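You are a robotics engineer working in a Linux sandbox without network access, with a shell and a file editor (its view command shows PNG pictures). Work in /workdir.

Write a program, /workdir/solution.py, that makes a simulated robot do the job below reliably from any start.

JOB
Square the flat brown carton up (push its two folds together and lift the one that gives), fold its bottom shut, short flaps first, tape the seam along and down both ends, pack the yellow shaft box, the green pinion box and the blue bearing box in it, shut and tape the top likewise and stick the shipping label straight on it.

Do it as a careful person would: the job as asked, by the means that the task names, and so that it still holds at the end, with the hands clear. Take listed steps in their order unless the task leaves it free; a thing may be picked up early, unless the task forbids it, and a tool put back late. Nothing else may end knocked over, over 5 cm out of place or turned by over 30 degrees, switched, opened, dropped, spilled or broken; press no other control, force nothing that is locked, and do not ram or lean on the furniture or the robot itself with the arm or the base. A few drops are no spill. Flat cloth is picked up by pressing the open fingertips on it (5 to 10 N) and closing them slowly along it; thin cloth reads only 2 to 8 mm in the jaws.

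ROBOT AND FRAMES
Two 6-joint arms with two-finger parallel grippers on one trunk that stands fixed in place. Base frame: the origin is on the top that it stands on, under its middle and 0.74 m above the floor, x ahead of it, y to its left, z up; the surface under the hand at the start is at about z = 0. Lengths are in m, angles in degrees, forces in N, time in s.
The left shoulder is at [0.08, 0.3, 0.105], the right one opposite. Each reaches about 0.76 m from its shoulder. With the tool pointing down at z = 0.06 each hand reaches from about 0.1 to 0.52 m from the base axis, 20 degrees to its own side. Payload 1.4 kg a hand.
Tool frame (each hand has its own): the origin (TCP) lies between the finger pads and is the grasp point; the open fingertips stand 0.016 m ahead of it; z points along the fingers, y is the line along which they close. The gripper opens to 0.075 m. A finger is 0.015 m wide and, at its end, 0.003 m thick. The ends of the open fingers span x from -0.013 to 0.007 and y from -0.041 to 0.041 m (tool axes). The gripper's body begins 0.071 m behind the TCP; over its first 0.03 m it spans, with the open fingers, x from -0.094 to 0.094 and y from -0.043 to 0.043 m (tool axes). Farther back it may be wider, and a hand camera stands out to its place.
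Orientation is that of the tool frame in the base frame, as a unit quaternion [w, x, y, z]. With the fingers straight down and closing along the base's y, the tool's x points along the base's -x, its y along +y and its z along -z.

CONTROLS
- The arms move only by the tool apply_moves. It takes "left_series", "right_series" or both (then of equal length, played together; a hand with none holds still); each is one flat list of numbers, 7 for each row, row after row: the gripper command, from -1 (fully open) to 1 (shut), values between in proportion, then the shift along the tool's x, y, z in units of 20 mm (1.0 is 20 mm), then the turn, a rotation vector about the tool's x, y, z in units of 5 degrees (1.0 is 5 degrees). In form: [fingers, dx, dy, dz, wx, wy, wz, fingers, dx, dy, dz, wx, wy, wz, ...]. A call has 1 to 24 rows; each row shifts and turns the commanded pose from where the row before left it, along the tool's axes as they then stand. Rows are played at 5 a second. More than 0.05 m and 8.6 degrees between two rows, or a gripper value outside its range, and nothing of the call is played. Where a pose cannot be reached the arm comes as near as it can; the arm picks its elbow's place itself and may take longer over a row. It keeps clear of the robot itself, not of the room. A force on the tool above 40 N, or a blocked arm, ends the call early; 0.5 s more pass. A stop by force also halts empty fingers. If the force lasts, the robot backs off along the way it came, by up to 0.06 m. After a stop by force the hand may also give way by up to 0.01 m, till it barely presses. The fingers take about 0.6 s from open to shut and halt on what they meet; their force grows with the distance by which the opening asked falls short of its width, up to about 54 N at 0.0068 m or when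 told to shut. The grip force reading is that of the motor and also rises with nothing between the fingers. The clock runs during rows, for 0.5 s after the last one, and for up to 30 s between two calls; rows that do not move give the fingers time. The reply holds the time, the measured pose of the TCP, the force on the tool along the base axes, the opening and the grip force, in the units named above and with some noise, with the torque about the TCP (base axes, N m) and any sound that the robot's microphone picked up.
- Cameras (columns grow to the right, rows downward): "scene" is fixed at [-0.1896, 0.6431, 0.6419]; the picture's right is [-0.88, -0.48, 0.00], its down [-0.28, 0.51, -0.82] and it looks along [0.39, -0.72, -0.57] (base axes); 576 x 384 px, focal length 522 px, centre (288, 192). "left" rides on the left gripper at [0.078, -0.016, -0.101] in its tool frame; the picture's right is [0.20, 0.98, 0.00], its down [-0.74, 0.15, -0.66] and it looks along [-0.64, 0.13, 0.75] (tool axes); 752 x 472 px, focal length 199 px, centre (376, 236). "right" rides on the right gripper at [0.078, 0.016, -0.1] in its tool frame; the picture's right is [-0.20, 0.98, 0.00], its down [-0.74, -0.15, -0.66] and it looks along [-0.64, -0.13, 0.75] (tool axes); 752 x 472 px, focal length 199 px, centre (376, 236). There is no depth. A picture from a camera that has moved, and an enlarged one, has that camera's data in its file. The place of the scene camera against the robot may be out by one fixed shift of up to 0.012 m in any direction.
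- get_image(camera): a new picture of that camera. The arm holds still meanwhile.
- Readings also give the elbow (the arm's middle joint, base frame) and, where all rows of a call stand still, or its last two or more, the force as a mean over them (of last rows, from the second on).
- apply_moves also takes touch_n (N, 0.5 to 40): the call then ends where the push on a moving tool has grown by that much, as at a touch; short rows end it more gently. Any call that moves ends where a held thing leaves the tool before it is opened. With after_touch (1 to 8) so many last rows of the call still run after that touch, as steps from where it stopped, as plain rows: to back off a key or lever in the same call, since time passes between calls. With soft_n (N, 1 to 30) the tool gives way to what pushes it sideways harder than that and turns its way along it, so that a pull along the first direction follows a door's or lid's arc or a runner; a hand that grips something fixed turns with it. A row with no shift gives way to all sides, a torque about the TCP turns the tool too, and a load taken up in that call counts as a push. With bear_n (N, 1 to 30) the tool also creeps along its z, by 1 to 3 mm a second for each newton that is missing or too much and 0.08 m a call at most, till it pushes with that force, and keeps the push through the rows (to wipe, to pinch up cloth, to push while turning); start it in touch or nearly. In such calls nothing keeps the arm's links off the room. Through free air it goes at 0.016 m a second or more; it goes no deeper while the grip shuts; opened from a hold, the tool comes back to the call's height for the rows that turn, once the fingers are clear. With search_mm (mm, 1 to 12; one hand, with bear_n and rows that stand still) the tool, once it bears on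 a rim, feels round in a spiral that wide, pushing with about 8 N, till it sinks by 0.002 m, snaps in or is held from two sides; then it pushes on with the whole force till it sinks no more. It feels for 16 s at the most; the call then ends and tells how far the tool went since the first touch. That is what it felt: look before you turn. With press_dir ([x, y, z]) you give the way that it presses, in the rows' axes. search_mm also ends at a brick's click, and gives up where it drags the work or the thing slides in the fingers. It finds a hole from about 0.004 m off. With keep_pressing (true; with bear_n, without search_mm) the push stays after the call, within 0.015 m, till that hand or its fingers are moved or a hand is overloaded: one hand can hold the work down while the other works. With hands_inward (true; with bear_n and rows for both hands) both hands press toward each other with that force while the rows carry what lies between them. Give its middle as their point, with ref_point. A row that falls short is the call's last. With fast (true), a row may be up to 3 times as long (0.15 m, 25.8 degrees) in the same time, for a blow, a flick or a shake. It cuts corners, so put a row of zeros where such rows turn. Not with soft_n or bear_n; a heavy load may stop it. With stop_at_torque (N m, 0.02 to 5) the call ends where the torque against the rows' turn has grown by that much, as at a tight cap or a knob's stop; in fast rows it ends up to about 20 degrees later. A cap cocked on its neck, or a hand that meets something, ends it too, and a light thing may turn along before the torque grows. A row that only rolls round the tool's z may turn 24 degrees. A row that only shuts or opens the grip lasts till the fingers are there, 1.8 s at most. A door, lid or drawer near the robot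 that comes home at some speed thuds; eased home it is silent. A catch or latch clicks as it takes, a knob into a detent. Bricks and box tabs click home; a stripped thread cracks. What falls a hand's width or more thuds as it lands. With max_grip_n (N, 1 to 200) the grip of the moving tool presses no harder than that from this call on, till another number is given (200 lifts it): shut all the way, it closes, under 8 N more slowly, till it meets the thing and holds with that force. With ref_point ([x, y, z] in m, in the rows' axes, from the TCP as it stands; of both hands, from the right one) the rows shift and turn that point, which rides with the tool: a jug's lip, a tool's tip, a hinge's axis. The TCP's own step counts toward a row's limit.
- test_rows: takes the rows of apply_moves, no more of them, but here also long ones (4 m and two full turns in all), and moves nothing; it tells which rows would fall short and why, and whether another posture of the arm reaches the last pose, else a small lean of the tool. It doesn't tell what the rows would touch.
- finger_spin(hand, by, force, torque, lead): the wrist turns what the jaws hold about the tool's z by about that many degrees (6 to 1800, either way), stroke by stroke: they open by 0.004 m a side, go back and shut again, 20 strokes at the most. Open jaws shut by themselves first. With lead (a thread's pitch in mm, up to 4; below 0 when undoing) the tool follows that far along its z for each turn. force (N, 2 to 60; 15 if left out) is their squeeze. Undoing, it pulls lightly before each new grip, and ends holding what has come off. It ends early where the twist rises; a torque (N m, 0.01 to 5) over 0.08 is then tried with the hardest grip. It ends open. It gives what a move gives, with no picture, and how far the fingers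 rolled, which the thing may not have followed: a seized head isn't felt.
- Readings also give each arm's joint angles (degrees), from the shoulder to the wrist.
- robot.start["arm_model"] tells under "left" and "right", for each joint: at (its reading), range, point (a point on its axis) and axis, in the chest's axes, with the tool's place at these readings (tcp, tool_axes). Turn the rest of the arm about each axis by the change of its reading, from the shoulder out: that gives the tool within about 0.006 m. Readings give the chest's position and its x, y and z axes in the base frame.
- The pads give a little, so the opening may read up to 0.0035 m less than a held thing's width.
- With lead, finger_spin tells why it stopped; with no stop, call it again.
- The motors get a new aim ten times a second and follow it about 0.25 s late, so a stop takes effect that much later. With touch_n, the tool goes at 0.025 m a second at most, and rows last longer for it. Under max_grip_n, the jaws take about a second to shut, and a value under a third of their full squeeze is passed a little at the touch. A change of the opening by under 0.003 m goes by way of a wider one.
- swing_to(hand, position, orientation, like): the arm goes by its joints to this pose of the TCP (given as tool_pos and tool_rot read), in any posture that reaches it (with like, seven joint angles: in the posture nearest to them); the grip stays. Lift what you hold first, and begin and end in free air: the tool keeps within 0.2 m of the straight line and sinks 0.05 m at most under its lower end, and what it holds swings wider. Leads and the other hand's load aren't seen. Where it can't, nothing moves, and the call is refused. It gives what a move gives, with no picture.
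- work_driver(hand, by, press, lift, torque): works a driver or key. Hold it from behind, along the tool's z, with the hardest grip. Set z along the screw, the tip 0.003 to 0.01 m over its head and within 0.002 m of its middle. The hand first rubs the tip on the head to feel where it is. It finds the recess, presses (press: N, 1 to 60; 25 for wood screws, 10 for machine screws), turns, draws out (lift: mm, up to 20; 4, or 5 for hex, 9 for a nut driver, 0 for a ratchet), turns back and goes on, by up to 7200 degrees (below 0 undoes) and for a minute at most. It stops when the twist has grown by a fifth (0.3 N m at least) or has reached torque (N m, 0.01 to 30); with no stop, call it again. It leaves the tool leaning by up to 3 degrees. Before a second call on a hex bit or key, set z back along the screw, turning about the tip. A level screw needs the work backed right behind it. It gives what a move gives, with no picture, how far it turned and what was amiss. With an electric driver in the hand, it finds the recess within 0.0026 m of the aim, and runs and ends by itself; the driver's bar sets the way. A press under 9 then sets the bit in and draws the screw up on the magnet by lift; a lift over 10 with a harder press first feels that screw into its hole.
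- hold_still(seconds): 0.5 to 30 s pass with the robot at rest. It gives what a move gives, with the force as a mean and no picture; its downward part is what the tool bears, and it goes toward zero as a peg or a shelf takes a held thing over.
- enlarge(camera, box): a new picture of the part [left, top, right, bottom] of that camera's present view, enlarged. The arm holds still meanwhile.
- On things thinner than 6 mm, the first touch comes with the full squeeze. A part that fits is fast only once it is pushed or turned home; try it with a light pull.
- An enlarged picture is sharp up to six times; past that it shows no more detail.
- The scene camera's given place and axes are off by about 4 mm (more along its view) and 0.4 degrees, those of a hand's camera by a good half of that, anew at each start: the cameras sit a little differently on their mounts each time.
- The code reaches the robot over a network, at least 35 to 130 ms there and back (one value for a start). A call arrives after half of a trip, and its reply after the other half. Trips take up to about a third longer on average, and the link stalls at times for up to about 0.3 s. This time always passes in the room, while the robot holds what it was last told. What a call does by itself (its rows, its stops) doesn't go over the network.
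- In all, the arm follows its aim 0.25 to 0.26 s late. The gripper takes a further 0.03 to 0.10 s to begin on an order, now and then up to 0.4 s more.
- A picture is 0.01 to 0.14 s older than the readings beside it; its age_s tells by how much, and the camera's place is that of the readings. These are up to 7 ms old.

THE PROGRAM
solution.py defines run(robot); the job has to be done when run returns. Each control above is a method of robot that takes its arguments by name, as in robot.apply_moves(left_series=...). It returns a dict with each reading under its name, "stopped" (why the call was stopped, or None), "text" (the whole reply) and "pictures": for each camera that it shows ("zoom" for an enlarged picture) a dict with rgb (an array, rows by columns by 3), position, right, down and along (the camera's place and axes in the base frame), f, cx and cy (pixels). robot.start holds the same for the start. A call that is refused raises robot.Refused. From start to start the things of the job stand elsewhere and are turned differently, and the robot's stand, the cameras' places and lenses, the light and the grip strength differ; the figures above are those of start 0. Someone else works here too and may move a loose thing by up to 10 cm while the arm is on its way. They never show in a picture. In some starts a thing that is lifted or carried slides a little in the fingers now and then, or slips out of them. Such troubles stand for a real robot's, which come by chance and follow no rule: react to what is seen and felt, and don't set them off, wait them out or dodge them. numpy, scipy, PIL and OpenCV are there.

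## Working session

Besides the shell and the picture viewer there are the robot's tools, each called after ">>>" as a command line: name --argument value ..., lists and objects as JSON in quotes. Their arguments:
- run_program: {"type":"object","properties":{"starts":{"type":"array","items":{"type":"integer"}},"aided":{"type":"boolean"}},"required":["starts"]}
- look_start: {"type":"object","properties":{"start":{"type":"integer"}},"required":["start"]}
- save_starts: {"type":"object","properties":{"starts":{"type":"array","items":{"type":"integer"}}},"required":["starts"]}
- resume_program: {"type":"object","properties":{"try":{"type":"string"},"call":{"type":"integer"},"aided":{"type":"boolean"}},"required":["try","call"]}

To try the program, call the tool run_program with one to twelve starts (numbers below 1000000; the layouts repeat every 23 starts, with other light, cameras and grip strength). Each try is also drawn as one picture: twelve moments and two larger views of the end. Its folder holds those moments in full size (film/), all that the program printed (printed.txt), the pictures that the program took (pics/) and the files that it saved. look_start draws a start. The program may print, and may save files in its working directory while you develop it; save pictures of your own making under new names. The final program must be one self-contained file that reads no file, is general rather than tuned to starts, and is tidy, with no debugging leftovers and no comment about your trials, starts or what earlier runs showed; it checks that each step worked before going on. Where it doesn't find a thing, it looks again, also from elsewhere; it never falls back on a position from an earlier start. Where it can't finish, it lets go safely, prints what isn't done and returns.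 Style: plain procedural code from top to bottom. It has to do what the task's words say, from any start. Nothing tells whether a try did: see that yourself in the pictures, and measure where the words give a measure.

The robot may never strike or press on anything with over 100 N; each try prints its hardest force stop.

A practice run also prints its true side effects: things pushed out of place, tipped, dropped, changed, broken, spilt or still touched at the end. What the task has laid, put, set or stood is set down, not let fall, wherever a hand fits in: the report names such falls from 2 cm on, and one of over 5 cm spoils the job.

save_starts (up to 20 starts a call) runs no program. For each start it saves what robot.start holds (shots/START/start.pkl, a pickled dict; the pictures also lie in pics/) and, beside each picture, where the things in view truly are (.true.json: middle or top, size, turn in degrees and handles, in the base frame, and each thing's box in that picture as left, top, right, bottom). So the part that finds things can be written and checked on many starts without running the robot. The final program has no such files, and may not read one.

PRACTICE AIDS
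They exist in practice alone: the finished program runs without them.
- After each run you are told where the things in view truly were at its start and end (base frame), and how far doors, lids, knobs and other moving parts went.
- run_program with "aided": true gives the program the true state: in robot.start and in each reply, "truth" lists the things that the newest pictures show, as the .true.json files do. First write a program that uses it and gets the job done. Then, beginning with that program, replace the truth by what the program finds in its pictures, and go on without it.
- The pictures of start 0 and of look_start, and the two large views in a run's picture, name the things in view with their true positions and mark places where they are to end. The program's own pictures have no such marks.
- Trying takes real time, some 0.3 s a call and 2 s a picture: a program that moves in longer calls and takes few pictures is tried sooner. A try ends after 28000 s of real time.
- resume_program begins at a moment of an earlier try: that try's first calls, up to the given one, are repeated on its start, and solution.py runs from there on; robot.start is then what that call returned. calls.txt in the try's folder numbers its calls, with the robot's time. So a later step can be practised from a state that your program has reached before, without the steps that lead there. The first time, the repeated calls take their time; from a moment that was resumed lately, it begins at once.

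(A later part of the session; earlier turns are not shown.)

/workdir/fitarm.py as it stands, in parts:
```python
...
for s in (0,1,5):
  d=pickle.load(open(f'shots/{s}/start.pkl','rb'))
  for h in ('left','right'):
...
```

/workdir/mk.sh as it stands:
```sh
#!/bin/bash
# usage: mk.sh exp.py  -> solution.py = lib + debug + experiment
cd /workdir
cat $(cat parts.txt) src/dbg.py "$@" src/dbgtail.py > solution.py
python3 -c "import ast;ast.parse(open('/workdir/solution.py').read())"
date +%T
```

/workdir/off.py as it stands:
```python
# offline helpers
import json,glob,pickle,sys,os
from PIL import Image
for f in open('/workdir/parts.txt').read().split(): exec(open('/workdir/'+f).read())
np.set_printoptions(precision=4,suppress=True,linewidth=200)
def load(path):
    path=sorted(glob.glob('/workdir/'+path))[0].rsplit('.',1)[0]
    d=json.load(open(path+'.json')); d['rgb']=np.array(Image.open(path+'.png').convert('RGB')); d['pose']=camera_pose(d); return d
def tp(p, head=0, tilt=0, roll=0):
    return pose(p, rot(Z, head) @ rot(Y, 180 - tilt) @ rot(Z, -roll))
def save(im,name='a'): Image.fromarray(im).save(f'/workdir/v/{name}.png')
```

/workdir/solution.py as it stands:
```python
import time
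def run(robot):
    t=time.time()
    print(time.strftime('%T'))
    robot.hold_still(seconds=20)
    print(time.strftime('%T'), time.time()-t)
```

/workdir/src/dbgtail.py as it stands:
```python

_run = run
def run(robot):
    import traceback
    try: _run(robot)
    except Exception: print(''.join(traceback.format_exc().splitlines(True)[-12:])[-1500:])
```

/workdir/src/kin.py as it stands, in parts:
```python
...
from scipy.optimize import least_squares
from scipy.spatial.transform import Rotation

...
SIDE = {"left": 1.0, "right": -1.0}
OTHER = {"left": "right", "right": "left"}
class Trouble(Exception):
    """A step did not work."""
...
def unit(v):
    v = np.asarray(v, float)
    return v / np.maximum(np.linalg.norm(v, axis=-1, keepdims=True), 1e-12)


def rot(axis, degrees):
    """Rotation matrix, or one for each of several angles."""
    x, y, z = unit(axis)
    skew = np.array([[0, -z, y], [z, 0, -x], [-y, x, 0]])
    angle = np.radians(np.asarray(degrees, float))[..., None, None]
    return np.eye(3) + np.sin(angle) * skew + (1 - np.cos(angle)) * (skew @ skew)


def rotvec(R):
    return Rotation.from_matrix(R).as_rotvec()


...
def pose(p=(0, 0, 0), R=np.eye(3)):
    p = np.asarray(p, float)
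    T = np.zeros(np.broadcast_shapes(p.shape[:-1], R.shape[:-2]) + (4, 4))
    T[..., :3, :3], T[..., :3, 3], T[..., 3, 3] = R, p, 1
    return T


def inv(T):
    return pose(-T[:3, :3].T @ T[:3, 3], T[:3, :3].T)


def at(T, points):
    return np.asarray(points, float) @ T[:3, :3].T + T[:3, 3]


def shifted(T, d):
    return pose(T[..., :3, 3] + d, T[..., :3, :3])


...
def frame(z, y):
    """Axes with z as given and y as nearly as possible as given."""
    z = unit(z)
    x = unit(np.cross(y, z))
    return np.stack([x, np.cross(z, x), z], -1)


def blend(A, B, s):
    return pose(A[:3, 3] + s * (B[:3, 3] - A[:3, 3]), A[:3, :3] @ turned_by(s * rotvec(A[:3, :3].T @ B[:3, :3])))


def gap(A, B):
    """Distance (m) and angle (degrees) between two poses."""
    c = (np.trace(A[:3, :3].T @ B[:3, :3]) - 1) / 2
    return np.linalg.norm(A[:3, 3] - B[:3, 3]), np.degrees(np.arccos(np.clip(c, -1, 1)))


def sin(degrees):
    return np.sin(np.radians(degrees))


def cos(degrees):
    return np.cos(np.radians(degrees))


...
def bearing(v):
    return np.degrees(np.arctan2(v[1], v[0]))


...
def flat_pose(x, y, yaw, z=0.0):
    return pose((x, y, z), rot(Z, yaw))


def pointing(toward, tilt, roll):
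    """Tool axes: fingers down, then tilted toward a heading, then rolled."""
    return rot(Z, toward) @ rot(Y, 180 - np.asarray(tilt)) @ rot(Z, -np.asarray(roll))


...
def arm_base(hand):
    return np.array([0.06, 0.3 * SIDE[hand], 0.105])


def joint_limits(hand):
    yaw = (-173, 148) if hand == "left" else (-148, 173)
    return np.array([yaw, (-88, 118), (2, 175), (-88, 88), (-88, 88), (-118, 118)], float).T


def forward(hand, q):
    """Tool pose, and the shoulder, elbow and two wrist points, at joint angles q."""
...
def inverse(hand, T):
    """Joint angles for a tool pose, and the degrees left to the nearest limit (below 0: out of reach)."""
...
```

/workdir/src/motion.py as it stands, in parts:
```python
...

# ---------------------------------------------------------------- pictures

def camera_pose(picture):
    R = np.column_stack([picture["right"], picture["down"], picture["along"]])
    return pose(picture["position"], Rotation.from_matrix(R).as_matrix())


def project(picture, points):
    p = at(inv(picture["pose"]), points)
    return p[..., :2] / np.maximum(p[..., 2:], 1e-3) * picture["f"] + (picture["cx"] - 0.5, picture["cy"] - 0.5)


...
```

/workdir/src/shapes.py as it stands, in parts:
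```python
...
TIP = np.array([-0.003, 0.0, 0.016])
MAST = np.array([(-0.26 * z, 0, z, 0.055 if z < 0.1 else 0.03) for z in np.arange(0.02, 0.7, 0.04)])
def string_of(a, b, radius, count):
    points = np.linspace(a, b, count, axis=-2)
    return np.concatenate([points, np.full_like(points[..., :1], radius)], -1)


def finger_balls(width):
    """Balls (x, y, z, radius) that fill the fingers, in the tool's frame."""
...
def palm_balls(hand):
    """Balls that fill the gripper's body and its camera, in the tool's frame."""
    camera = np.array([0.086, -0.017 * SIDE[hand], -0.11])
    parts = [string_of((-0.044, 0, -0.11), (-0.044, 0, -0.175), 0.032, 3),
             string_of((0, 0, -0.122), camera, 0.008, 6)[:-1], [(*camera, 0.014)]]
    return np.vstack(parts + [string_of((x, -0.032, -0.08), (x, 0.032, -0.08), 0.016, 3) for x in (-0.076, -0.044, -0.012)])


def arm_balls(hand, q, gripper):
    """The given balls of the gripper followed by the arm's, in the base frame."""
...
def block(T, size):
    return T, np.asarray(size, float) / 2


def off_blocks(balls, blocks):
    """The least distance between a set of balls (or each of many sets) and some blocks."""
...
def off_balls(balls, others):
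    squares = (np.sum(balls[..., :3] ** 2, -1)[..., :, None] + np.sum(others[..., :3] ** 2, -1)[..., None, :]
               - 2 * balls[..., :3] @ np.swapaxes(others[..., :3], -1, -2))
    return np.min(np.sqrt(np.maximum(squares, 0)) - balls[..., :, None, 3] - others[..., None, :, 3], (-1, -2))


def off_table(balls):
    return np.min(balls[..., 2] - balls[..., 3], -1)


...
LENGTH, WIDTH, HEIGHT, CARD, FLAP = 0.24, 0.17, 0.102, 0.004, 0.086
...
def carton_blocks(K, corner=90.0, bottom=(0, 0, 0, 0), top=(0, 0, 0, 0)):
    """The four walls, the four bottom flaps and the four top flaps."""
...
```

>>> run_program --starts '[1,10,19,5]' --aided true

```text
start 1: the program ran to its end; ended at 21 s after 1 calls; force stops 0; side effects: none; picture: runs/016_start1/film.png
truly, at the start (base frame, m): flat brown carton middle [0.185, 0.155, 0.002], turned 90.0 degrees; yellow shaft box middle [0.191, -0.235, 0.017], turned -6.0 degrees; flat brown carton inside top [0.23, 0.155, 0.089], turned 90.0 degrees; green pinion box middle [0.192, -0.072, 0.015], turned 5.0 degrees; blue bearing box middle [0.334, -0.095, 0.01], turned -155.0 degrees; shipping label middle [0.042, 0.55, 0.075], turned 90.0 degrees; flat brown carton back bottom flap middle [0.279, 0.325, 0.012], turned to 0.0 degrees (shut 90.0, open 0.0); flat brown carton front bottom flap middle [0.279, 0.155, 0.002], turned to 0.0 degrees (shut 90.0, open 0.0); flat brown carton back wall middle [0.185, 0.325, 0.012], turned to 178.0 degrees (shut 90.0, open 0.0); flat brown carton left bottom flap middle [0.275, 0.12, 0.009], turned to 0.0 degrees (shut 90.0, open 0.0); flat brown carton left wall middle [0.185, 0.12, 0.009], turned to 2.0 degrees (shut 90.0, open 0.0); flat brown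 carton back top flap middle [0.091, 0.325, 0.012], turned to 0.0 degrees (shut 90.0, open 0.0); flat brown carton front top flap middle [0.091, 0.155, 0.002], turned to 0.0 degrees (shut 90.0, open 0.0); red tape gun middle [0.23, 0.636, 0.029], turned -82.0 degrees; flat brown carton left top flap middle [0.095, 0.12, 0.009], turned to 0.0 degrees (shut 90.0, open 0.0)
truly, at the end (base frame, m): flat brown carton middle [0.185, 0.155, 0.002], turned 90.0 degrees; yellow shaft box middle [0.191, -0.235, 0.017], turned -6.0 degrees; flat brown carton inside top [0.23, 0.155, 0.089], turned 90.0 degrees; green pinion box middle [0.192, -0.072, 0.015], turned 5.0 degrees; blue bearing box middle [0.334, -0.095, 0.01], turned -155.0 degrees; shipping label middle [0.042, 0.55, 0.075], turned 90.0 degrees; flat brown carton back bottom flap middle [0.279, 0.325, 0.012], turned to 0.0 degrees (shut 90.0, open 0.0); flat brown carton front bottom flap middle [0.279, 0.155, 0.002], turned to 0.0 degrees (shut 90.0, open 0.0); flat brown carton back wall middle [0.185, 0.325, 0.012], turned to 178.0 degrees (shut 90.0, open 0.0); flat brown carton left bottom flap middle [0.275, 0.12, 0.009], turned to 0.0 degrees (shut 90.0, open 0.0); flat brown carton left wall middle [0.185, 0.12, 0.009], turned to 2.0 degrees (shut 90.0, open 0.0); flat brown carton back top flap middle [0.091, 0.325, 0.012], turned to 0.0 degrees (shut 90.0, open 0.0); flat brown carton front top flap middle [0.091, 0.155, 0.002], turned to 0.0 degrees (shut 90.0, open 0.0); red tape gun middle [0.23, 0.636, 0.029], turned -82.0 degrees; flat brown carton left top flap middle [0.095, 0.12, 0.009], turned to 0.0 degrees (shut 90.0, open 0.0)
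truly, parts that move: flat brown carton back bottom flap turns from 90 (shut) to 0 (open) degrees: 0 at the start, 0 to 0 on the way, 0 at the end; flat brown carton front bottom flap turns from 90 (shut) to 0 (open) degrees: 0 at the start, 0 to 0 on the way, 0 at the end; flat brown carton back wall turns from 90 (shut) to 0 (open) degrees: 178 at the start, 178 to 178 on the way, 178 at the end; flat brown carton left bottom flap turns from 90 (shut) to 0 (open) degrees: 0 at the start, 0 to 0 on the way, 0 at the end; flat brown carton left wall turns from 90 (shut) to 0 (open) degrees: 2 at the start, 2 to 2 on the way, 2 at the end; flat brown carton back top flap turns from 90 (shut) to 0 (open) degrees: 0 at the start, 0 to 0 on the way, 0 at the end; flat brown carton front top flap turns from 90 (shut) to 0 (open) degrees: 0 at the start, 0 to 0 on the way, 0 at the end; flat brown carton left top flap turns from 90 (shut) to 0 (open) degrees: 0 at the start, 0 to 0 on the way, 0 at the end
23:05:42
23:06:03 20.850583791732788

start 10: the program ran to its end; ended at 21 s after 1 calls; force stops 0; side effects: none; picture: runs/016_start10/film.png
truly, at the start (base frame, m): flat brown carton middle [0.235, 0.155, 0.002], turned 90.0 degrees; yellow shaft box middle [0.13, -0.134, 0.017], turned -11.0 degrees; flat brown carton inside top [0.28, 0.155, 0.089], turned 90.0 degrees; green pinion box middle [0.375, -0.13, 0.015], turned 85.0 degrees; blue bearing box middle [0.262, -0.043, 0.01], turned -55.0 degrees; shipping label middle [0.092, 0.55, 0.075], turned 90.0 degrees; flat brown carton back bottom flap middle [0.329, 0.325, 0.012], turned to 0.0 degrees (shut 90.0, open 0.0); flat brown carton front bottom flap middle [0.329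, 0.155, 0.002], turned to 0.0 degrees (shut 90.0, open 0.0); flat brown carton back wall middle [0.235, 0.325, 0.012], turned to 178.0 degrees (shut 90.0, open 0.0); flat brown carton left bottom flap middle [0.325, 0.12, 0.009], turned to 0.0 degrees (shut 90.0, open 0.0); flat brown carton left wall middle [0.235, 0.12, 0.009], turned to 2.0 degrees (shut 90.0, open 0.0); flat brown carton back top flap middle [0.141, 0.325, 0.012], turned to 0.0 degrees (shut 90.0, open 0.0); flat brown carton front top flap middle [0.141, 0.155, 0.002], turned to 0.0 degrees (shut 90.0, open 0.0); flat brown carton left top flap middle [0.145, 0.12, 0.009], turned to 0.0 degrees (shut 90.0, open 0.0); red tape gun middle [0.28, 0.636, 0.029], turned -82.0 degrees; label feeder middle [0.059, 0.55, 0.038], turned 90.0 degrees
truly, at the end (base frame, m): flat brown carton middle [0.235, 0.155, 0.002], turned 90.0 degrees; yellow shaft box middle [0.13, -0.134, 0.017], turned -11.0 degrees; flat brown carton inside top [0.28, 0.155, 0.089], turned 90.0 degrees; green pinion box middle [0.375, -0.13, 0.015], turned 85.0 degrees; blue bearing box middle [0.262, -0.043, 0.01], turned -55.0 degrees; shipping label middle [0.092, 0.55, 0.075], turned 90.0 degrees; flat brown carton back bottom flap middle [0.329, 0.325, 0.012], turned to 0.0 degrees (shut 90.0, open 0.0); flat brown carton front bottom flap middle [0.329, 0.155, 0.002], turned to 0.0 degrees (shut 90.0, open 0.0); flat brown carton back wall middle [0.235, 0.325, 0.012], turned to 178.0 degrees (shut 90.0, open 0.0); flat brown carton left bottom flap middle [0.325, 0.12, 0.009], turned to 0.0 degrees (shut 90.0, open 0.0); flat brown carton left wall middle [0.235, 0.12, 0.009], turned to 2.0 degrees (shut 90.0, open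 0.0); flat brown carton back top flap middle [0.141, 0.325, 0.012], turned to 0.0 degrees (shut 90.0, open 0.0); flat brown carton front top flap middle [0.141, 0.155, 0.002], turned to 0.0 degrees (shut 90.0, open 0.0); flat brown carton left top flap middle [0.145, 0.12, 0.009], turned to 0.0 degrees (shut 90.0, open 0.0); red tape gun middle [0.28, 0.636, 0.029], turned -82.0 degrees; label feeder middle [0.059, 0.55, 0.038], turned 90.0 degrees
truly, parts that move: flat brown carton back bottom flap turns from 90 (shut) to 0 (open) degrees: 0 at the start, 0 to 0 on the way, 0 at the end; flat brown carton front bottom flap turns from 90 (shut) to 0 (open) degrees: 0 at the start, 0 to 0 on the way, 0 at the end; flat brown carton back wall turns from 90 (shut) to 0 (open) degrees: 178 at the start, 178 to 178 on the way, 178 at the end; flat brown carton left bottom flap turns from 90 (shut) to 0 (open) degrees: 0 at the start, 0 to 0 on the way, 0 at the end; flat brown carton left wall turns from 90 (shut) to 0 (open) degrees: 2 at the start, 2 to 2 on the way, 2 at the end; flat brown carton back top flap turns from 90 (shut) to 0 (open) degrees: 0 at the start, 0 to 0 on the way, 0 at the end; flat brown carton front top flap turns from 90 (shut) to 0 (open) degrees: 0 at the start, 0 to 0 on the way, 0 at the end; flat brown carton left top flap turns from 90 (shut) to 0 (open) degrees: 0 at the start, 0 to 0 on the way, 0 at the end
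23:05:45
23:06:06 21.127280235290527

start 19: the program ran to its end; ended at 21 s after 1 calls; force stops 0; side effects: none; picture: runs/016_start19/film.png
truly, at the start (base frame, m): yellow shaft box middle [0.195, -0.24, 0.017], turned -66.0 degrees; flat brown carton inside top [0.28, 0.105, 0.089], turned 90.0 degrees; green pinion box middle [0.312, -0.3, 0.015], turned 25.0 degrees; shipping label middle [0.092, 0.5, 0.075], turned 90.0 degrees; flat brown carton back bottom flap middle [0.329, 0.275, 0.012], turned to 0.0 degrees (shut 90.0, open 0.0); flat brown carton back wall middle [0.235, 0.275, 0.012], turned to 178.0 degrees (shut 90.0, open 0.0); flat brown carton front bottom flap middle [0.329, 0.105, 0.002], turned to 0.0 degrees (shut 90.0, open 0.0); flat brown carton left bottom flap middle [0.325, 0.07, 0.009], turned to 0.0 degrees (shut 90.0, open 0.0); flat brown carton back top flap middle [0.141, 0.275, 0.012], turned to 0.0 degrees (shut 90.0, open 0.0); flat brown carton left wall middle [0.235, 0.07, 0.009], turned to 2.0 degrees (shut 90.0, open 0.0); red tape gun middle [0.28, 0.586, 0.029], turned -82.0 degrees; flat brown carton left top flap middle [0.145, 0.07, 0.009], turned to 0.0 degrees (shut 90.0, open 0.0); label feeder middle [0.059, 0.5, 0.038], turned 90.0 degrees
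truly, at the end (base frame, m): yellow shaft box middle [0.195, -0.24, 0.017], turned -66.0 degrees; flat brown carton inside top [0.28, 0.105, 0.089], turned 90.0 degrees; green pinion box middle [0.312, -0.3, 0.015], turned 25.0 degrees; shipping label middle [0.092, 0.5, 0.075], turned 90.0 degrees; flat brown carton back bottom flap middle [0.329, 0.275, 0.012], turned to 0.0 degrees (shut 90.0, open 0.0); flat brown carton back wall middle [0.235, 0.275, 0.012], turned to 178.0 degrees (shut 90.0, open 0.0); flat brown carton front bottom flap middle [0.329, 0.105, 0.002], turned to 0.0 degrees (shut 90.0, open 0.0); flat brown carton left bottom flap middle [0.325, 0.07, 0.009], turned to 0.0 degrees (shut 90.0, open 0.0); flat brown carton back top flap middle [0.141, 0.275, 0.012], turned to 0.0 degrees (shut 90.0, open 0.0); flat brown carton left wall middle [0.235, 0.07, 0.009], turned to 2.0 degrees (shut 90.0, open 0.0); red tape gun middle [0.28, 0.586, 0.029], turned -82.0 degrees; flat brown carton left top flap middle [0.145, 0.07, 0.009], turned to 0.0 degrees (shut 90.0, open 0.0); label feeder middle [0.059, 0.5, 0.038], turned 90.0 degrees
truly, parts that move: flat brown carton back bottom flap turns from 90 (shut) to 0 (open) degrees: 0 at the start, 0 to 0 on the way, 0 at the end; flat brown carton back wall turns from 90 (shut) to 0 (open) degrees: 178 at the start, 178 to 178 on the way, 178 at the end; flat brown carton front bottom flap turns from 90 (shut) to 0 (open) degrees: 0 at the start, 0 to 0 on the way, 0 at the end; flat brown carton left bottom flap turns from 90 (shut) to 0 (open) degrees: 0 at the start, 0 to 0 on the way, 0 at the end; flat brown carton back top flap turns from 90 (shut) to 0 (open) degrees: 0 at the start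, 0 to 0 on the way, 0 at the end; flat brown carton left wall turns from 90 (shut) to 0 (open) degrees: 2 at the start, 2 to 2 on the way, 2 at the end; flat brown carton left top flap turns from 90 (shut) to 0 (open) degrees: 0 at the start, 0 to 0 on the way, 0 at the end
23:05:45
23:06:05 19.883583307266235

start 5: the program ran to its end; ended at 21 s after 1 calls; force stops 0; side effects: none; picture: runs/016_start5/film.png
truly, at the start (base frame, m): flat brown carton middle [0.316, 0.24, 0.002], turned 101.0 degrees; yellow shaft box middle [0.191, 0.015, 0.017], turned -5.0 degrees; flat brown carton inside top [0.359, 0.249, 0.089], turned 101.0 degrees; green pinion box middle [0.181, -0.083, 0.015], turned -57.0 degrees; blue bearing box middle [0.326, -0.017, 0.01], turned 109.0 degrees; shipping label middle [0.085, 0.606, 0.075], turned 89.0 degrees; flat brown carton front bottom flap middle [0.408, 0.258, 0.002], turned to 0.0 degrees (shut 90.0, open 0.0); flat brown carton left bottom flap middle [0.411, 0.223, 0.009], turned to 0.0 degrees (shut 90.0, open 0.0); flat brown carton left wall middle [0.322, 0.206, 0.009], turned to 2.0 degrees (shut 90.0, open 0.0); flat brown carton back bottom flap middle [0.374, 0.425, 0.012], turned to 0.0 degrees (shut 90.0, open 0.0); flat brown carton back wall middle [0.282, 0.407, 0.012], turned to 178.0 degrees (shut 90.0, open 0.0); flat brown carton front top flap middle [0.224, 0.222, 0.002], turned to 0.0 degrees (shut 90.0, open 0.0); flat brown carton left top flap middle [0.234, 0.188, 0.009], turned to 0.0 degrees (shut 90.0, open 0.0); flat brown carton back top flap middle [0.19, 0.388, 0.012], turned to 0.0 degrees (shut 90.0, open 0.0); red tape gun middle [0.264, 0.67, 0.029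], turned -90.0 degrees
truly, at the end (base frame, m): flat brown carton middle [0.316, 0.24, 0.002], turned 101.0 degrees; yellow shaft box middle [0.191, 0.015, 0.017], turned -5.0 degrees; flat brown carton inside top [0.359, 0.249, 0.089], turned 101.0 degrees; green pinion box middle [0.181, -0.083, 0.015], turned -57.0 degrees; blue bearing box middle [0.326, -0.017, 0.01], turned 109.0 degrees; shipping label middle [0.085, 0.606, 0.075], turned 89.0 degrees; flat brown carton front bottom flap middle [0.408, 0.258, 0.002], turned to 0.0 degrees (shut 90.0, open 0.0); flat brown carton left bottom flap middle [0.411, 0.223, 0.009], turned to 0.0 degrees (shut 90.0, open 0.0); flat brown carton left wall middle [0.322, 0.206, 0.009], turned to 2.0 degrees (shut 90.0, open 0.0); flat brown carton back bottom flap middle [0.374, 0.425, 0.012], turned to 0.0 degrees (shut 90.0, open 0.0); flat brown carton back wall middle [0.282, 0.407, 0.012], turned to 178.0 degrees (shut 90.0, open 0.0); flat brown carton front top flap middle [0.224, 0.222, 0.002], turned to 0.0 degrees (shut 90.0, open 0.0); flat brown carton left top flap middle [0.234, 0.188, 0.009], turned to 0.0 degrees (shut 90.0, open 0.0); flat brown carton back top flap middle [0.19, 0.388, 0.012], turned to 0.0 degrees (shut 90.0, open 0.0); red tape gun middle [0.264, 0.67, 0.029], turned -90.0 degrees
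truly, parts that move: flat brown carton front bottom flap turns from 90 (shut) to 0 (open) degrees: 0 at the start, 0 to 0 on the way, 0 at the end; flat brown carton left bottom flap turns from 90 (shut) to 0 (open) degrees: 0 at the start, 0 to 0 on the way, 0 at the end; flat brown carton left wall turns from 90 (shut) to 0 (open) degrees: 2 at the start, 2 to 2 on the way, 2 at the end; flat brown carton back bottom flap turns from 90 (shut) to 0 (open) degrees: 0 at the start, 0 to 0 on the way, 0 at the end; flat brown carton back wall turns from 90 (shut) to 0 (open) degrees: 178 at the start, 178 to 178 on the way, 178 at the end; flat brown carton front top flap turns from 90 (shut) to 0 (open) degrees: 0 at the start, 0 to 0 on the way, 0 at the end; flat brown carton left top flap turns from 90 (shut) to 0 (open) degrees: 0 at the start, 0 to 0 on the way, 0 at the end; flat brown carton back top flap turns from 90 (shut) to 0 (open) degrees: 0 at the start, 0 to 0 on the way, 0 at the end
23:05:45
23:06:06 21.45234727859497
```

```bash
cd /workdir; for d in runs/01[6-9]*; do cat $d/printed.txt; done
```

```text
23:05:42
23:06:03 20.850583791732788
23:05:45
23:06:06 21.127280235290527
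23:05:45
23:06:05 19.883583307266235
23:05:45
23:06:06 21.45234727859497
```

```bash
cd /workdir && cat > t.py <<'EOF'
exec(open('off.py').read())
ims=[]
for s in range(23):
    st=pickle.load(open(f'shots/{s}/start.pkl','rb')); p=st['pictures']['scene']; p=dict(p,pose=camera_pose(p))
    xs=np.arange(0.7,-0.4,-0.005); ys=np.arange(0.95,-0.95,-0.005)
    P=np.stack([*np.meshgrid(xs,ys,indexing='ij'),np.zeros((len(xs),len(ys)))],-1)
    uv=project(p,P).astype(np.float32); im=cv2.remap(p['rgb'],uv[...,0],uv[...,1],cv2.INTER_LINEAR)
    for x in np.arange(-0.4,0.7,0.1):
        for y in np.arange(-0.9,0.91,0.1): cv2.circle(im,(int((0.95-y)/0.005),int((0.7-x)/0.005)),1 if abs(x)<1e-3 or abs(abs(y)-.5)<1e-3 or abs(y)<1e-3 else 0,(0,255,255),-1)
    cv2.putText(im,f"{s} {np.round(p['pose'][:3,3],2)}",(3,15),0,0.5,(255,255,0),1)
    ims.append(im)
ims+=[ims[0]*0]*2
save(np.vstack([np.hstack(ims[i:i+5]) for i in range(0,25,5)]))
EOF
python3 t.py
```

```text
(no output)
```

View /workdir/v/a.png

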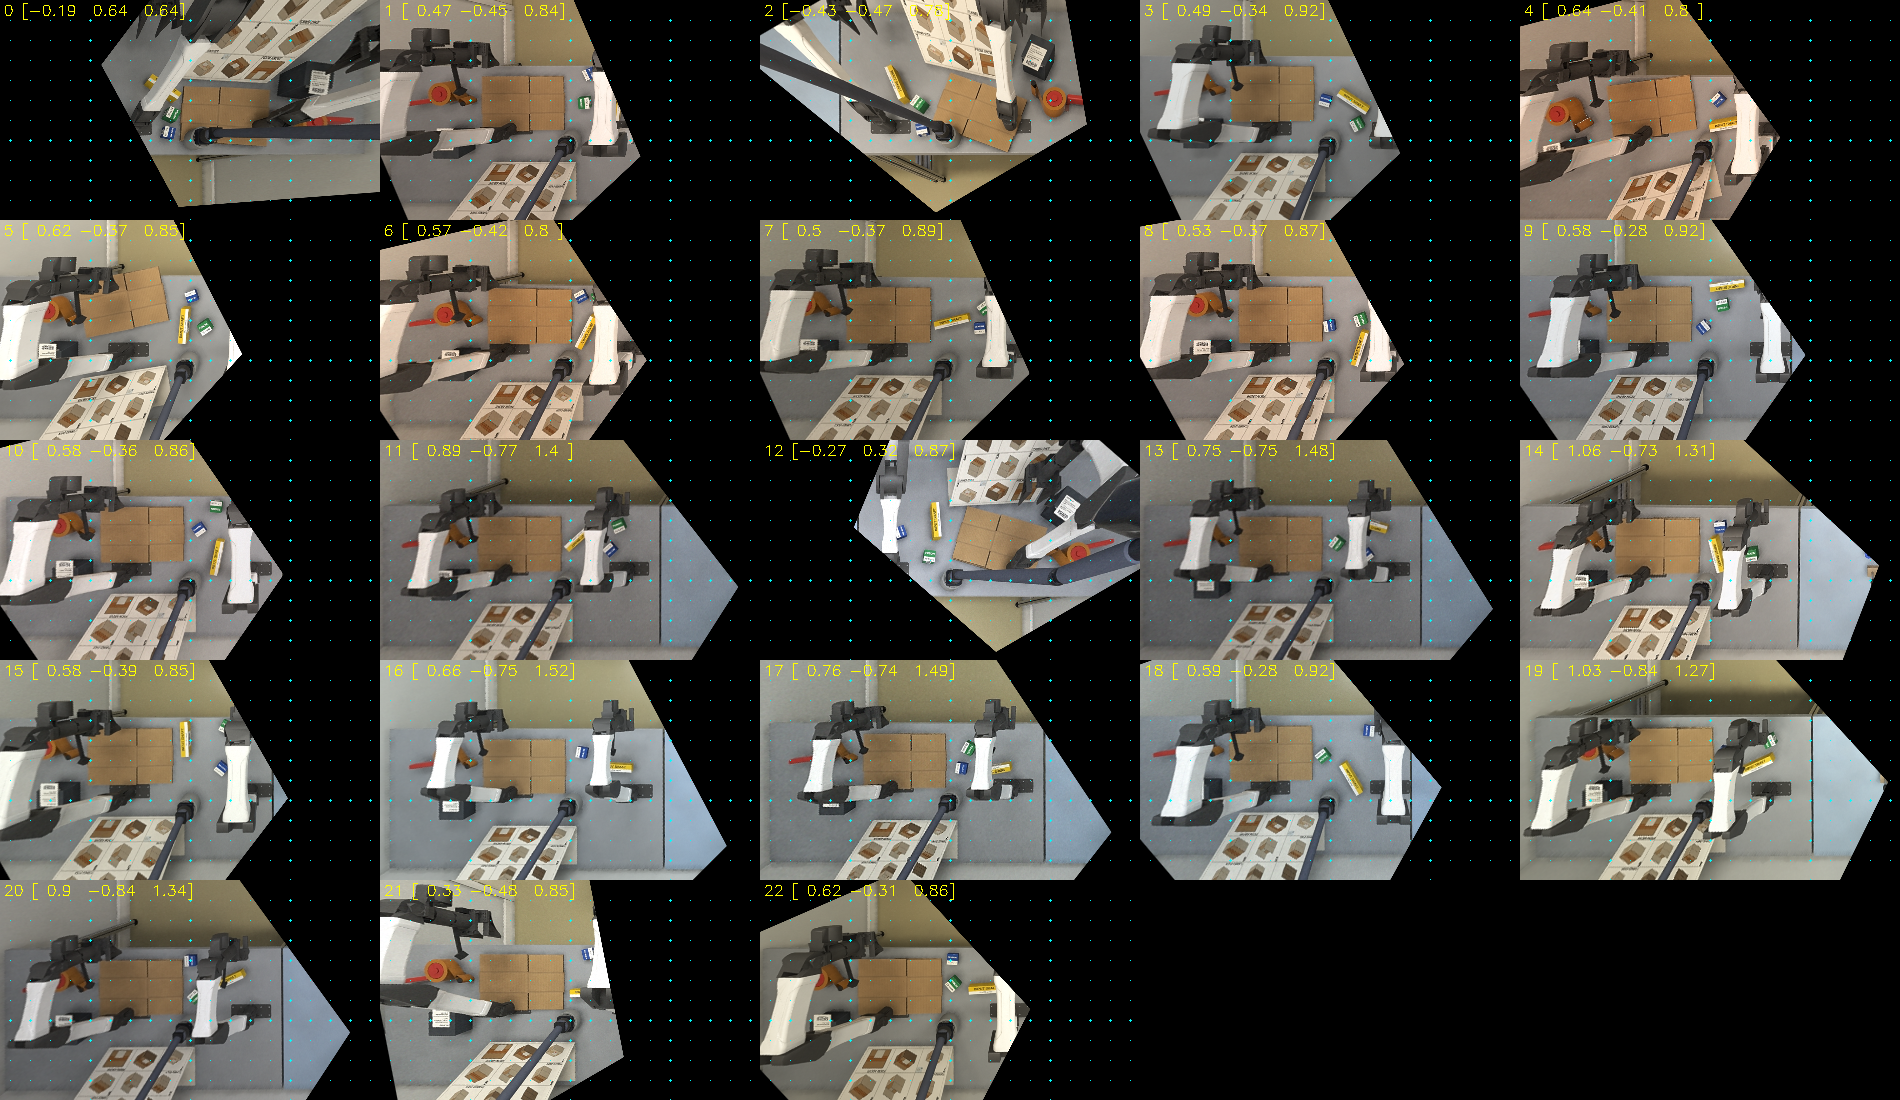

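```bash
cd /workdir && cat > src/motion.py <<'EOF'


# ---------------------------------------------------------------- moving

STATE = {}
AIM, GRIP, LOAD = {}, {}, {}        # for each hand: commanded pose, commanded opening, balls of what it holds
WORLD = {}                          # for each thing: the blocks to keep clear of


class Slipped(Trouble):
    """A held thing left the fingers."""


def note(reply):
    STATE["reply"] = reply
    return reply


def tool(hand):
    """The tool's pose as the motors read it."""
    reply = STATE["reply"]
    w, x, y, z = reply[hand + "_tool_rot"]
    return pose(reply[hand + "_tool_pos"], Rotation.from_quat([x, y, z, w]).as_matrix())


def opening(hand):
    return STATE["reply"][hand + "_width"]


def force(hand):
    reply = STATE["reply"]
    return np.array(reply.get(hand + "_mean force", reply[hand + "_ft_force"]))


def lag(hand, point=TIP):
    """How far a point of the tool is from where it was told to be."""
    return at(tool(hand), point) - at(AIM[hand], point)


def connect(robot):
    STATE["robot"] = robot
    note(robot.start)
    for hand in SIDE:
        AIM[hand], GRIP[hand], LOAD[hand] = tool(hand), 0.075, np.zeros((0, 4))


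def placing(point, R, local=TIP):
    """The tool pose with axes R that brings a point of the tool to a place."""
    return pose(point - R @ np.asarray(local, float), R)


def reachable(hand, T):
    """The pose itself, or the one that the joints' limits allow in its stead."""
    q, margin = inverse(hand, T)
    if margin >= 0.5:
        return T
    print("clipped", hand, T[:3, 3].round(3), q.round(0), round(margin, 1))  # DBG
    if margin < -15:
        raise Trouble(f"the {hand} arm does not reach")
    low, high = joint_limits(hand)
    low[2] = 24
    return forward(hand, np.clip(q, low + 0.6, high - 0.6))[0]


def aim_after_stop(hand, path, why):
    """Where the commanded pose lies after a call was ended early."""
    row = re.search(r"row (\d+)", why)
    here = tool(hand)
    if not row or "row's line" not in why:
        return here
    k = min(int(row.group(1)), len(path) - 1)
    along = [blend(path[i - 1], path[i], s) for i in range(max(1, k - 2), k + 1) for s in np.linspace(0, 1, 21)]
    return min(along, key=lambda T: np.hypot(*(np.array(gap(T, here)) * (1, 0.001))))


def play(tracks, **options):
    """Play equally long lists of poses, one pose a row. Returns why it stopped early, or None."""
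    count = len(next(iter(tracks.values())))
    size = int(np.ceil(count / np.ceil(count / 24)))
    for first in range(0, count, size):
        series, paths = {}, {}
        for hand, poses in tracks.items():
            paths[hand] = [AIM[hand]] + [reachable(hand, T) for T in poses[first:first + size]]
            rows = []
            for A, B in zip(paths[hand], paths[hand][1:]):
                step = inv(A) @ B
                rows += [1 - GRIP[hand] / 0.0375, *(step[:3, 3] / 0.02), *(np.degrees(rotvec(step[:3, :3])) / 5)]
            series[hand + "_series"] = [float(v) for v in rows]
        why = note(STATE["robot"].apply_moves(**series, **options))["stopped"]
        for hand, path in paths.items():
            AIM[hand] = aim_after_stop(hand, path, why) if why else path[-1]
        if why:
            print("   stop:", why)  # DBG
            if "left the tool" in why:
                raise Slipped("it slipped out of the fingers")
            return why
    return None


def move(goals, speed=0.15, turn=35.0, **options):
    """Take one or both hands along straight lines through their poses, in step with each other."""
    goals = {hand: np.reshape(poses, (-1, 4, 4)) for hand, poses in goals.items()}
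    tracks = {hand: [AIM[hand]] for hand in goals}
    for k in range(len(next(iter(goals.values())))):
        gaps = np.array([gap(tracks[hand][-1], goals[hand][k]) for hand in goals])
        rows = max(1, int(np.ceil(5 * np.max(gaps / (speed, turn)) - 0.01)))
        for hand in goals:
            begin = tracks[hand][-1]
            tracks[hand] += [blend(begin, goals[hand][k], (i + 1) / rows) for i in range(rows)]
    return play({hand: poses[1:] for hand, poses in tracks.items()}, **options)


def go(hand, goals, speed=0.15, turn=35.0, **options):
    return move({hand: goals}, speed, turn, **options)


def nudge(hand, shift, speed=0.15, **options):
    return go(hand, shifted(AIM[hand], shift), speed, **options)


def jaws(hand, width, **options):
    GRIP[hand] = width
    play({hand: [AIM[hand]]}, **options)
    return opening(hand)


# ---------------------------------------------------------------- finding a way through free air

JOINT_WEIGHT = np.array([1.0, 1.0, 1.0, 0.8, 0.8, 0.6])


def gripper_balls(hand):
    return np.vstack([finger_balls(max(GRIP[hand], opening(hand))), palm_balls(hand), LOAD[hand]])


def body_now(hand):
    return arm_balls(hand, inverse(hand, tool(hand))[0], gripper_balls(hand))


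def things(*but):
    return [b for name, blocks in WORLD.items() if name not in but for b in blocks]


def off_itself(hand, balls):
    """The gripper's distance from its own upper arm and foot, and the whole arm's from the mast."""
    foot = string_of(arm_base(hand), arm_base(hand) - 0.07 * Z, 0.045, 2)
    return np.minimum.reduce([off_balls(balls[..., :-18, :], balls[..., -7:, :]), off_balls(balls[..., :-14, :], foot),
                              off_balls(balls, MAST)])


def joint_line(a, b, step):
    return np.linspace(a, b, 2 + int(np.linalg.norm((b - a) * JOINT_WEIGHT) / step))


def plan(hand, target, wanted=0.025):
    """Joint angles that lead to a target and keep clear of everything, as far as the two ends themselves do."""
    gripper, blocks, other = gripper_balls(hand), things(), body_now(OTHER[hand])
    ends = np.array([inverse(hand, AIM[hand])[0], target])

    def room(q):
        balls = arm_balls(hand, q, gripper)
        return np.stack([off_blocks(balls[:, :-3], blocks), off_table(balls), off_balls(balls, other), off_itself(hand, balls)], -1)

    def free(q):
        away = np.linalg.norm((q[:, None] - ends) * JOINT_WEIGHT, axis=-1)
        needed = np.minimum(wanted, np.min(at_ends - 0.004 + 0.0007 * away[..., None], 1))
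        back, margin = inverse(hand, forward(hand, q)[0])
        return np.all(room(q) >= needed, -1) & (np.abs(back - q).max(-1) < 1) & (margin > np.minimum(1, away.min(1) - 3))

    at_ends = room(ends)
    random, (low, high) = np.random.default_rng(0), joint_limits(hand)
    for count, spread in ((0, 0), (100, 15), (200, 30), (400, 55)):
        samples = ends[0] + random.random((count, 1)) * (ends[1] - ends[0]) + random.normal(0, spread, (count, 6))
        lifted = [inverse(hand, shifted(T, d))[0] for T in forward(hand, ends)[0] for d in (0.05 * Z, 0.12 * Z, -0.05 * T[:3, 2])]
        samples = np.clip(np.vstack([samples, lifted]), low + 3, high - 3)
        nodes = np.vstack([ends, samples[free(samples)]])
        cost = np.linalg.norm((nodes[:, None] - nodes) * JOINT_WEIGHT, axis=-1) + 8
        tried = set()
        for _ in range(30 + 2 * count):
            before = dijkstra(cost, indices=1, return_predecessors=True)[1]
            if before[0] < 0:
                break
            path = [0]
            while path[-1] != 1:
                path.append(before[path[-1]])
            for a, b in zip(path, path[1:]):
                if (a, b) not in tried and not free(joint_line(nodes[a], nodes[b], 3.0)).all():
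                    cost[a, b] = cost[b, a] = 0
                    break
                tried.add((a, b))
            else:
                return nodes[path]
    if wanted > 0.01:
        return plan(hand, target, 0.008)
    raise Trouble(f"the {hand} arm finds no free way")


def travel(hand, goal):
    """Move a hand through free air to a pose or to joint angles; gently if it holds something."""
    target = inverse(hand, reachable(hand, goal))[0] if np.shape(goal) == (4, 4) else np.asarray(goal, float)
    corners = plan(hand, target)
    loaded = len(LOAD[hand]) > 0
    poses = []
    for a, b in zip(corners, corners[1:]):
        fine = forward(hand, np.linspace(a, b, 11))[0]
        steps = np.array([gap(A, B) for A, B in zip(fine, fine[1:])]) / ((0.04, 8.0) if loaded else (0.06, 13.0))
        rows = int(np.ceil(max(10 * steps.max(), np.abs(b - a).max() / 14, 0.1)))
        poses += list(forward(hand, np.linspace(a, b, rows + 1)[1:])[0])
    if play({hand: poses}, fast=not loaded):
        raise Trouble(f"the {hand} arm met something on its way")


def rest_pose(hand):
    return np.array([5.0 * SIDE[hand], -25, 95, 65, 0, 0])
EOF
sed -i 's/^from scipy.spatial.transform/from scipy.sparse.csgraph import dijkstra\nfrom scipy.spatial.transform/' src/kin.py
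cat > src/dbg.py <<'EOF'

import time, pickle, json
np.set_printoptions(precision=4, suppress=True, linewidth=200)
T0 = time.time()
import builtins
def print(*a):
    with open('log.txt', 'a') as f: builtins.print(*a, file=f)
SEEN = {}
def truth():
    t = {t['name'].replace('flat brown carton','c'): t for t in STATE.get('truth') or []}
    return t
_note = note
def note(reply):
    if 'truth' in reply:
        STATE['truth'] = reply['truth']; SEEN.update(truth())
    return _note(reply)
WN = ('right','front','left','back')
CT = dict(corner=2.0, bottom=[0.]*4, top=[0.]*4)
def true_carton():
    """K, corner, bottom, top from the truth"""
    t = truth()
    for n in ('left','right','back'):
        if f'c {n} wall' in t: CT['corner'] = 180 - t[f'c {n} wall']['now'] if n == 'back' else t[f'c {n} wall']['now']
    for e in ('bottom','top'):
        for k, n in enumerate(WN):
            if f'c {n} {e} flap' in t: CT[e][k] = t[f'c {n} {e} flap']['now']
    B = carton_blocks(pose(), CT['corner'], CT['bottom'], CT['top']); a, b = [], []
    for k, n in enumerate(WN):
        w = t.get('c' if n == 'front' else f'c {n} wall')
        if w: a.append(B[k][0][:3,3]); b.append(w['centre'])
        for j, e, s in ((4,'bottom',-1),(8,'top',1)):
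            w = t.get(f'c {n} {e} flap')
            if w:
                a += [B[j+k][0][:3,3], at(B[j+k][0], -s*FLAP/2*Z)]; b += [w['centre'], w['pivot']]
    if len(a) >= 4:
        a, b = np.array(a), np.array(b)
        if np.linalg.svd(a - a.mean(0))[1][1] > 0.03:
            R, rs = Rotation.align_vectors(b - b.mean(0), a - a.mean(0)); R = R.as_matrix()
            CT['K'] = pose(b.mean(0) - R @ a.mean(0), R); CT['res'] = rs; CT['fresh'] = True
            return CT
    CT['fresh'] = False
    return CT
def cs():
    c = true_carton(); t = truth()
    if not c['fresh']: return '(no carton)'
    K = c['K']; f = lambda e: ','.join(f"{c[e][k]:.0f}" + ('' if f'c {n} {e} flap' in t else '?') for k, n in enumerate(WN))
    up = K[2,:3]; k = np.argmax(np.abs(up))
    return f"K{K[:3,3].round(3)} yaw{bearing(K[:3,0] if k else K[:3,1]):.0f} up{'+' if up[k]>0 else '-'}{'xyz'[k]}~{np.degrees(np.arccos(min(1,abs(up[k])))):.0f} c{c['corner']:.0f} b[{f('bottom')}] t[{f('top')}]" + (f" RES{c['res']:.3f}" if c['res'] > 0.008 else '')
def sh(tag, hands=('left','right'), things=True):
    r = STATE['reply']
    s = f"[{r['clock']:.0f}s/{time.time()-T0:.0f}] {tag}:"
    for h in hands:
        s += f" {h[0]}{np.round(at(tool(h),TIP),3)} e{np.round(lag(h)*1000).astype(int)} {gap(tool(h),AIM[h])[1]:.0f}d F{np.round(force(h)).astype(int)}" + (f" w{opening(h):.4f}" if abs(opening(h)-GRIP[h])>0.001 else '')
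    print(re.sub(r' +', ' ', s + (' | ' + cs() if things and truth() else '')).replace('[ ','['))
def zoom(p, size=0.5):
    sc = STATE.get('scene0')
    if sc is None:
        sc = STATE['robot'].start['pictures'].get('scene')
        sc = dict(sc, pose=camera_pose(sc)) if sc else take('scene')
        STATE['scene0'] = sc
    u, v = project(sc, p); w = size / 2 * sc['f'] / np.linalg.norm(sc['pose'][:3,3] - p); w = min(w, 288); h = w * 2 / 3
    u = np.clip(u, w, 576 - w); v = np.clip(v, h, 384 - h)
    return take('scene', [u - w, v - h, u + w, v + h])
def tp(p, head=0, tilt=0, roll=0):
    return pose(p, pointing(head, tilt, roll))
def chk(hand, Ts):
    for T in np.reshape(Ts, (-1,4,4)):
        q, m = inverse(hand, T)
        if m < 1: print('UNREACHABLE', hand, T[:3,3], q.round(0), round(m,1))
    return Ts
KNOWN=('yellow shaft box','green pinion box','blue bearing box','label feeder','leaflet','shipping label')
def others():
    for n,t in truth().items():
        if n not in KNOWN and not n.startswith('c ') and n!='c': print('      ',{k:v for k,v in t.items() if k not in ('size','foot_top_z') or 'gun' not in n})
    r=STATE['reply']; e={k: v for k, v in r.items() if k not in ('truth','text','pictures','clock','stopped') and not k.startswith(('left','right','chest','stop'))}
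    if e: print('      ',e)
def true_world():
    for n, t in SEEN.items():
        if n != 'c' and not n.startswith('c ') and 'size' in t and 'centre' in t: WORLD[n] = [block(pose(t['centre'], rot(Z, t['yaw'])), t['size'])]
    c = true_carton()
    if 'K' in c: WORLD['carton'] = carton_blocks(c['K'], c['corner'], c['bottom'], c['top'])
    return c
L, R = ['left'], ['right']
EOF
cat > src/pictures.py <<'EOF'


# ---------------------------------------------------------------- pictures

def camera_pose(picture):
    R = np.column_stack([picture["right"], picture["down"], picture["along"]])
    return pose(picture["position"], Rotation.from_matrix(R).as_matrix())


def project(picture, points):
    p = at(inv(picture["pose"]), points)
    return p[..., :2] / np.maximum(p[..., 2:], 1e-3) * picture["f"] + (picture["cx"] - 0.5, picture["cy"] - 0.5)


def rays(picture, pixels):
    xy = (np.asarray(pixels, float) - (picture["cx"] - 0.5, picture["cy"] - 0.5)) / picture["f"]
    return np.concatenate([xy, np.ones_like(xy[..., :1])], -1) @ picture["pose"][:3, :3].T


def on_level(picture, pixels, height):
    d, eye = rays(picture, pixels), picture["pose"][:3, 3]
    return eye + d * ((height - eye[2]) / np.minimum(d[..., 2:], -1e-3))


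def take(camera, box=None):
    robot = STATE["robot"]
    if box is None:
        reply = robot.get_image(camera=camera)
    else:
        reply = robot.enlarge(camera=camera, box=[int(round(v)) for v in box])
    if "truth" in reply: STATE["truth"] = reply["truth"]; SEEN.update(truth())  # DBG
    picture = reply["pictures"][camera if box is None else "zoom"]
    return dict(picture, pose=camera_pose(picture), camera=camera)
EOF
echo "src/kin.py src/shapes.py src/motion.py src/pictures.py" > parts.txt
cat >> off.py <<'EOF'
def fake(ql=None,qr=None):
    """offline robot state"""
    r={'clock':0}
    for h,q in (('left',ql),('right',qr)):
        T=forward(h,rest_pose(h) if q is None else q)[0]; x,y,z,w=Rotation.from_matrix(T[:3,:3]).as_quat()
        r[h+'_tool_pos']=T[:3,3]; r[h+'_tool_rot']=[w,x,y,z]; r[h+'_width']=0.0; AIM[h]=T; GRIP[h]=0.075; LOAD[h]=np.zeros((0,4))
    STATE['reply']=r
def cam(eye,look=(0.22,0,0.12),f=700,W=480,H=400):
    z=unit(np.subtract(look,eye)); R=frame(z,-Z if abs(z[2])<0.99 else -X); return dict(pose=pose(eye,R),f=f,cx=W/2,cy=H/2,W=W,H=H)
def render(c,balls,blocks):
    W,H=c['W'],c['H']; d=unit(rays(c,np.stack(np.meshgrid(np.arange(W),np.arange(H)),-1))); e=c['pose'][:3,3]
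    t=np.where(d[...,2]<0,-e[2]/np.minimum(d[...,2],-1e-6),9); P=e+d*t[...,None]
    im=np.zeros((H,W,3))+(150+20*((np.floor(P[...,0]*10)+np.floor(P[...,1]*10))%2))[...,None]; dep=t.copy(); light=unit([0.3,-0.5,0.8])
    for T,h in blocks:
        o=at(inv(T),e); dd=d@T[:3,:3]; dd=np.where(np.abs(dd)<1e-9,1e-9,dd); t1=(-h-o)/dd; t2=(h-o)/dd; lo=np.minimum(t1,t2); tn=lo.max(-1); ok=(tn<np.maximum(t1,t2).min(-1))&(tn<dep)&(tn>0)
        s=0.55+0.45*np.abs(T[:3,:3].T@light)[lo.argmax(-1)]; im[ok]=s[ok][:,None]*[220,160,90]; dep[ok]=tn[ok]
    for B,col in zip(balls,([90,120,255],[90,220,120],[255,80,80],[200,200,200])):
        for b in B:
            u,v=project(c,b[:3]); r=b[3]*c['f']/max(0.05,np.linalg.norm(b[:3]-e))*1.4+2; sl=np.s_[max(0,int(v-r)):max(0,int(v+r)),max(0,int(u-r)):max(0,int(u+r))]
            m=d[sl]@(b[:3]-e); disc=m**2-np.sum((b[:3]-e)**2)+b[3]**2; tn=m-np.sqrt(np.maximum(disc,0)); ok=(disc>0)&(tn<dep[sl])
            n=(e+d[sl]*tn[...,None]-b[:3])/b[3]; im[sl][ok]=(0.6+0.4*(n@light))[ok][:,None]*col; dep[sl][ok]=tn[ok]
    return im.clip(0,255).astype(np.uint8)
def body(hand,T,w=0.0,load=np.zeros((0,4))):
    return arm_balls(hand,inverse(hand,T)[0],np.vstack([finger_balls(w),palm_balls(hand),load]))
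EOF
cat > exp/e5.py <<'EOF'
def flat():
    c=true_world(); K=c['K']; f=carton_blocks(K,c['corner'])[1][0][:3,3]; return flat_pose(f[0],f[1],bearing(K[:3,0]))
def run(robot):
    connect(robot); take('scene'); take('left'); take('right'); C=flat(); sh('start')
    u=C[:3,0]
    GRIP['right']=0.0; GRIP['left']=0.06
    B=placing(at(C,[-0.134,0,0.0]),pointing(80,55,-90))
    travel('right',shifted(B,0.04*Z)); sh('b',R)
    go('right',shifted(B,-0.008*Z),0.06); nudge('right',u*0.012,0.04); sh('b in',R)
    P=placing(at(C,[0.31,0,0.0]),pointing(-90,36,0),[-0.013,0,0.016])
    travel('left',shifted(P,0.04*Z)); sh('p',L)
    go('left',shifted(P,-0.003*Z),0.06); sh('p down',L)
    def arc(a,push):
        fold=at(C,[0.12+0.174*cos(a),0,0.004+0.174*sin(a)]); d=unit(at(C,[-0.12,0,0])-fold)
        return placing(fold+push*d,pointing(-90,np.interp(a,[0,20,120],[36,36,10]),0),[-0.018,0,0.006])
    for a,p in ((2,0.01),(2,0.03),(5,0.04),(8,0.05),(11,0.05),(15,0.04),(25,0.03),(40,0.02),(60,0.02)):
        go('left',chk('left',arc(a,p)),0.05); sh(f'{a} {p}')
    zoom(at(C,[0.08,0,0.05]),0.7)
    for a in (75,90,105,120,135):
        go('left',chk('left',[arc(b,0.02) for b in np.linspace(a-15 if a==75 else a-45,a,4)]),0.08); sh(str(a))
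        if a in(90,135): zoom(at(C,[0.0,0,0.08]),0.7)
        if a>75: go('left',chk('left',[arc(b,0.01) for b in np.linspace(a,a-55,5)]),0.12); sh('back',L)
    note(robot.hold_still(seconds=5));sh('wait',[])
    zoom(at(C,[0.0,0,0.08]),0.7)
EOF
./mk.sh exp/e5.py
```

```text
23:07:36
```

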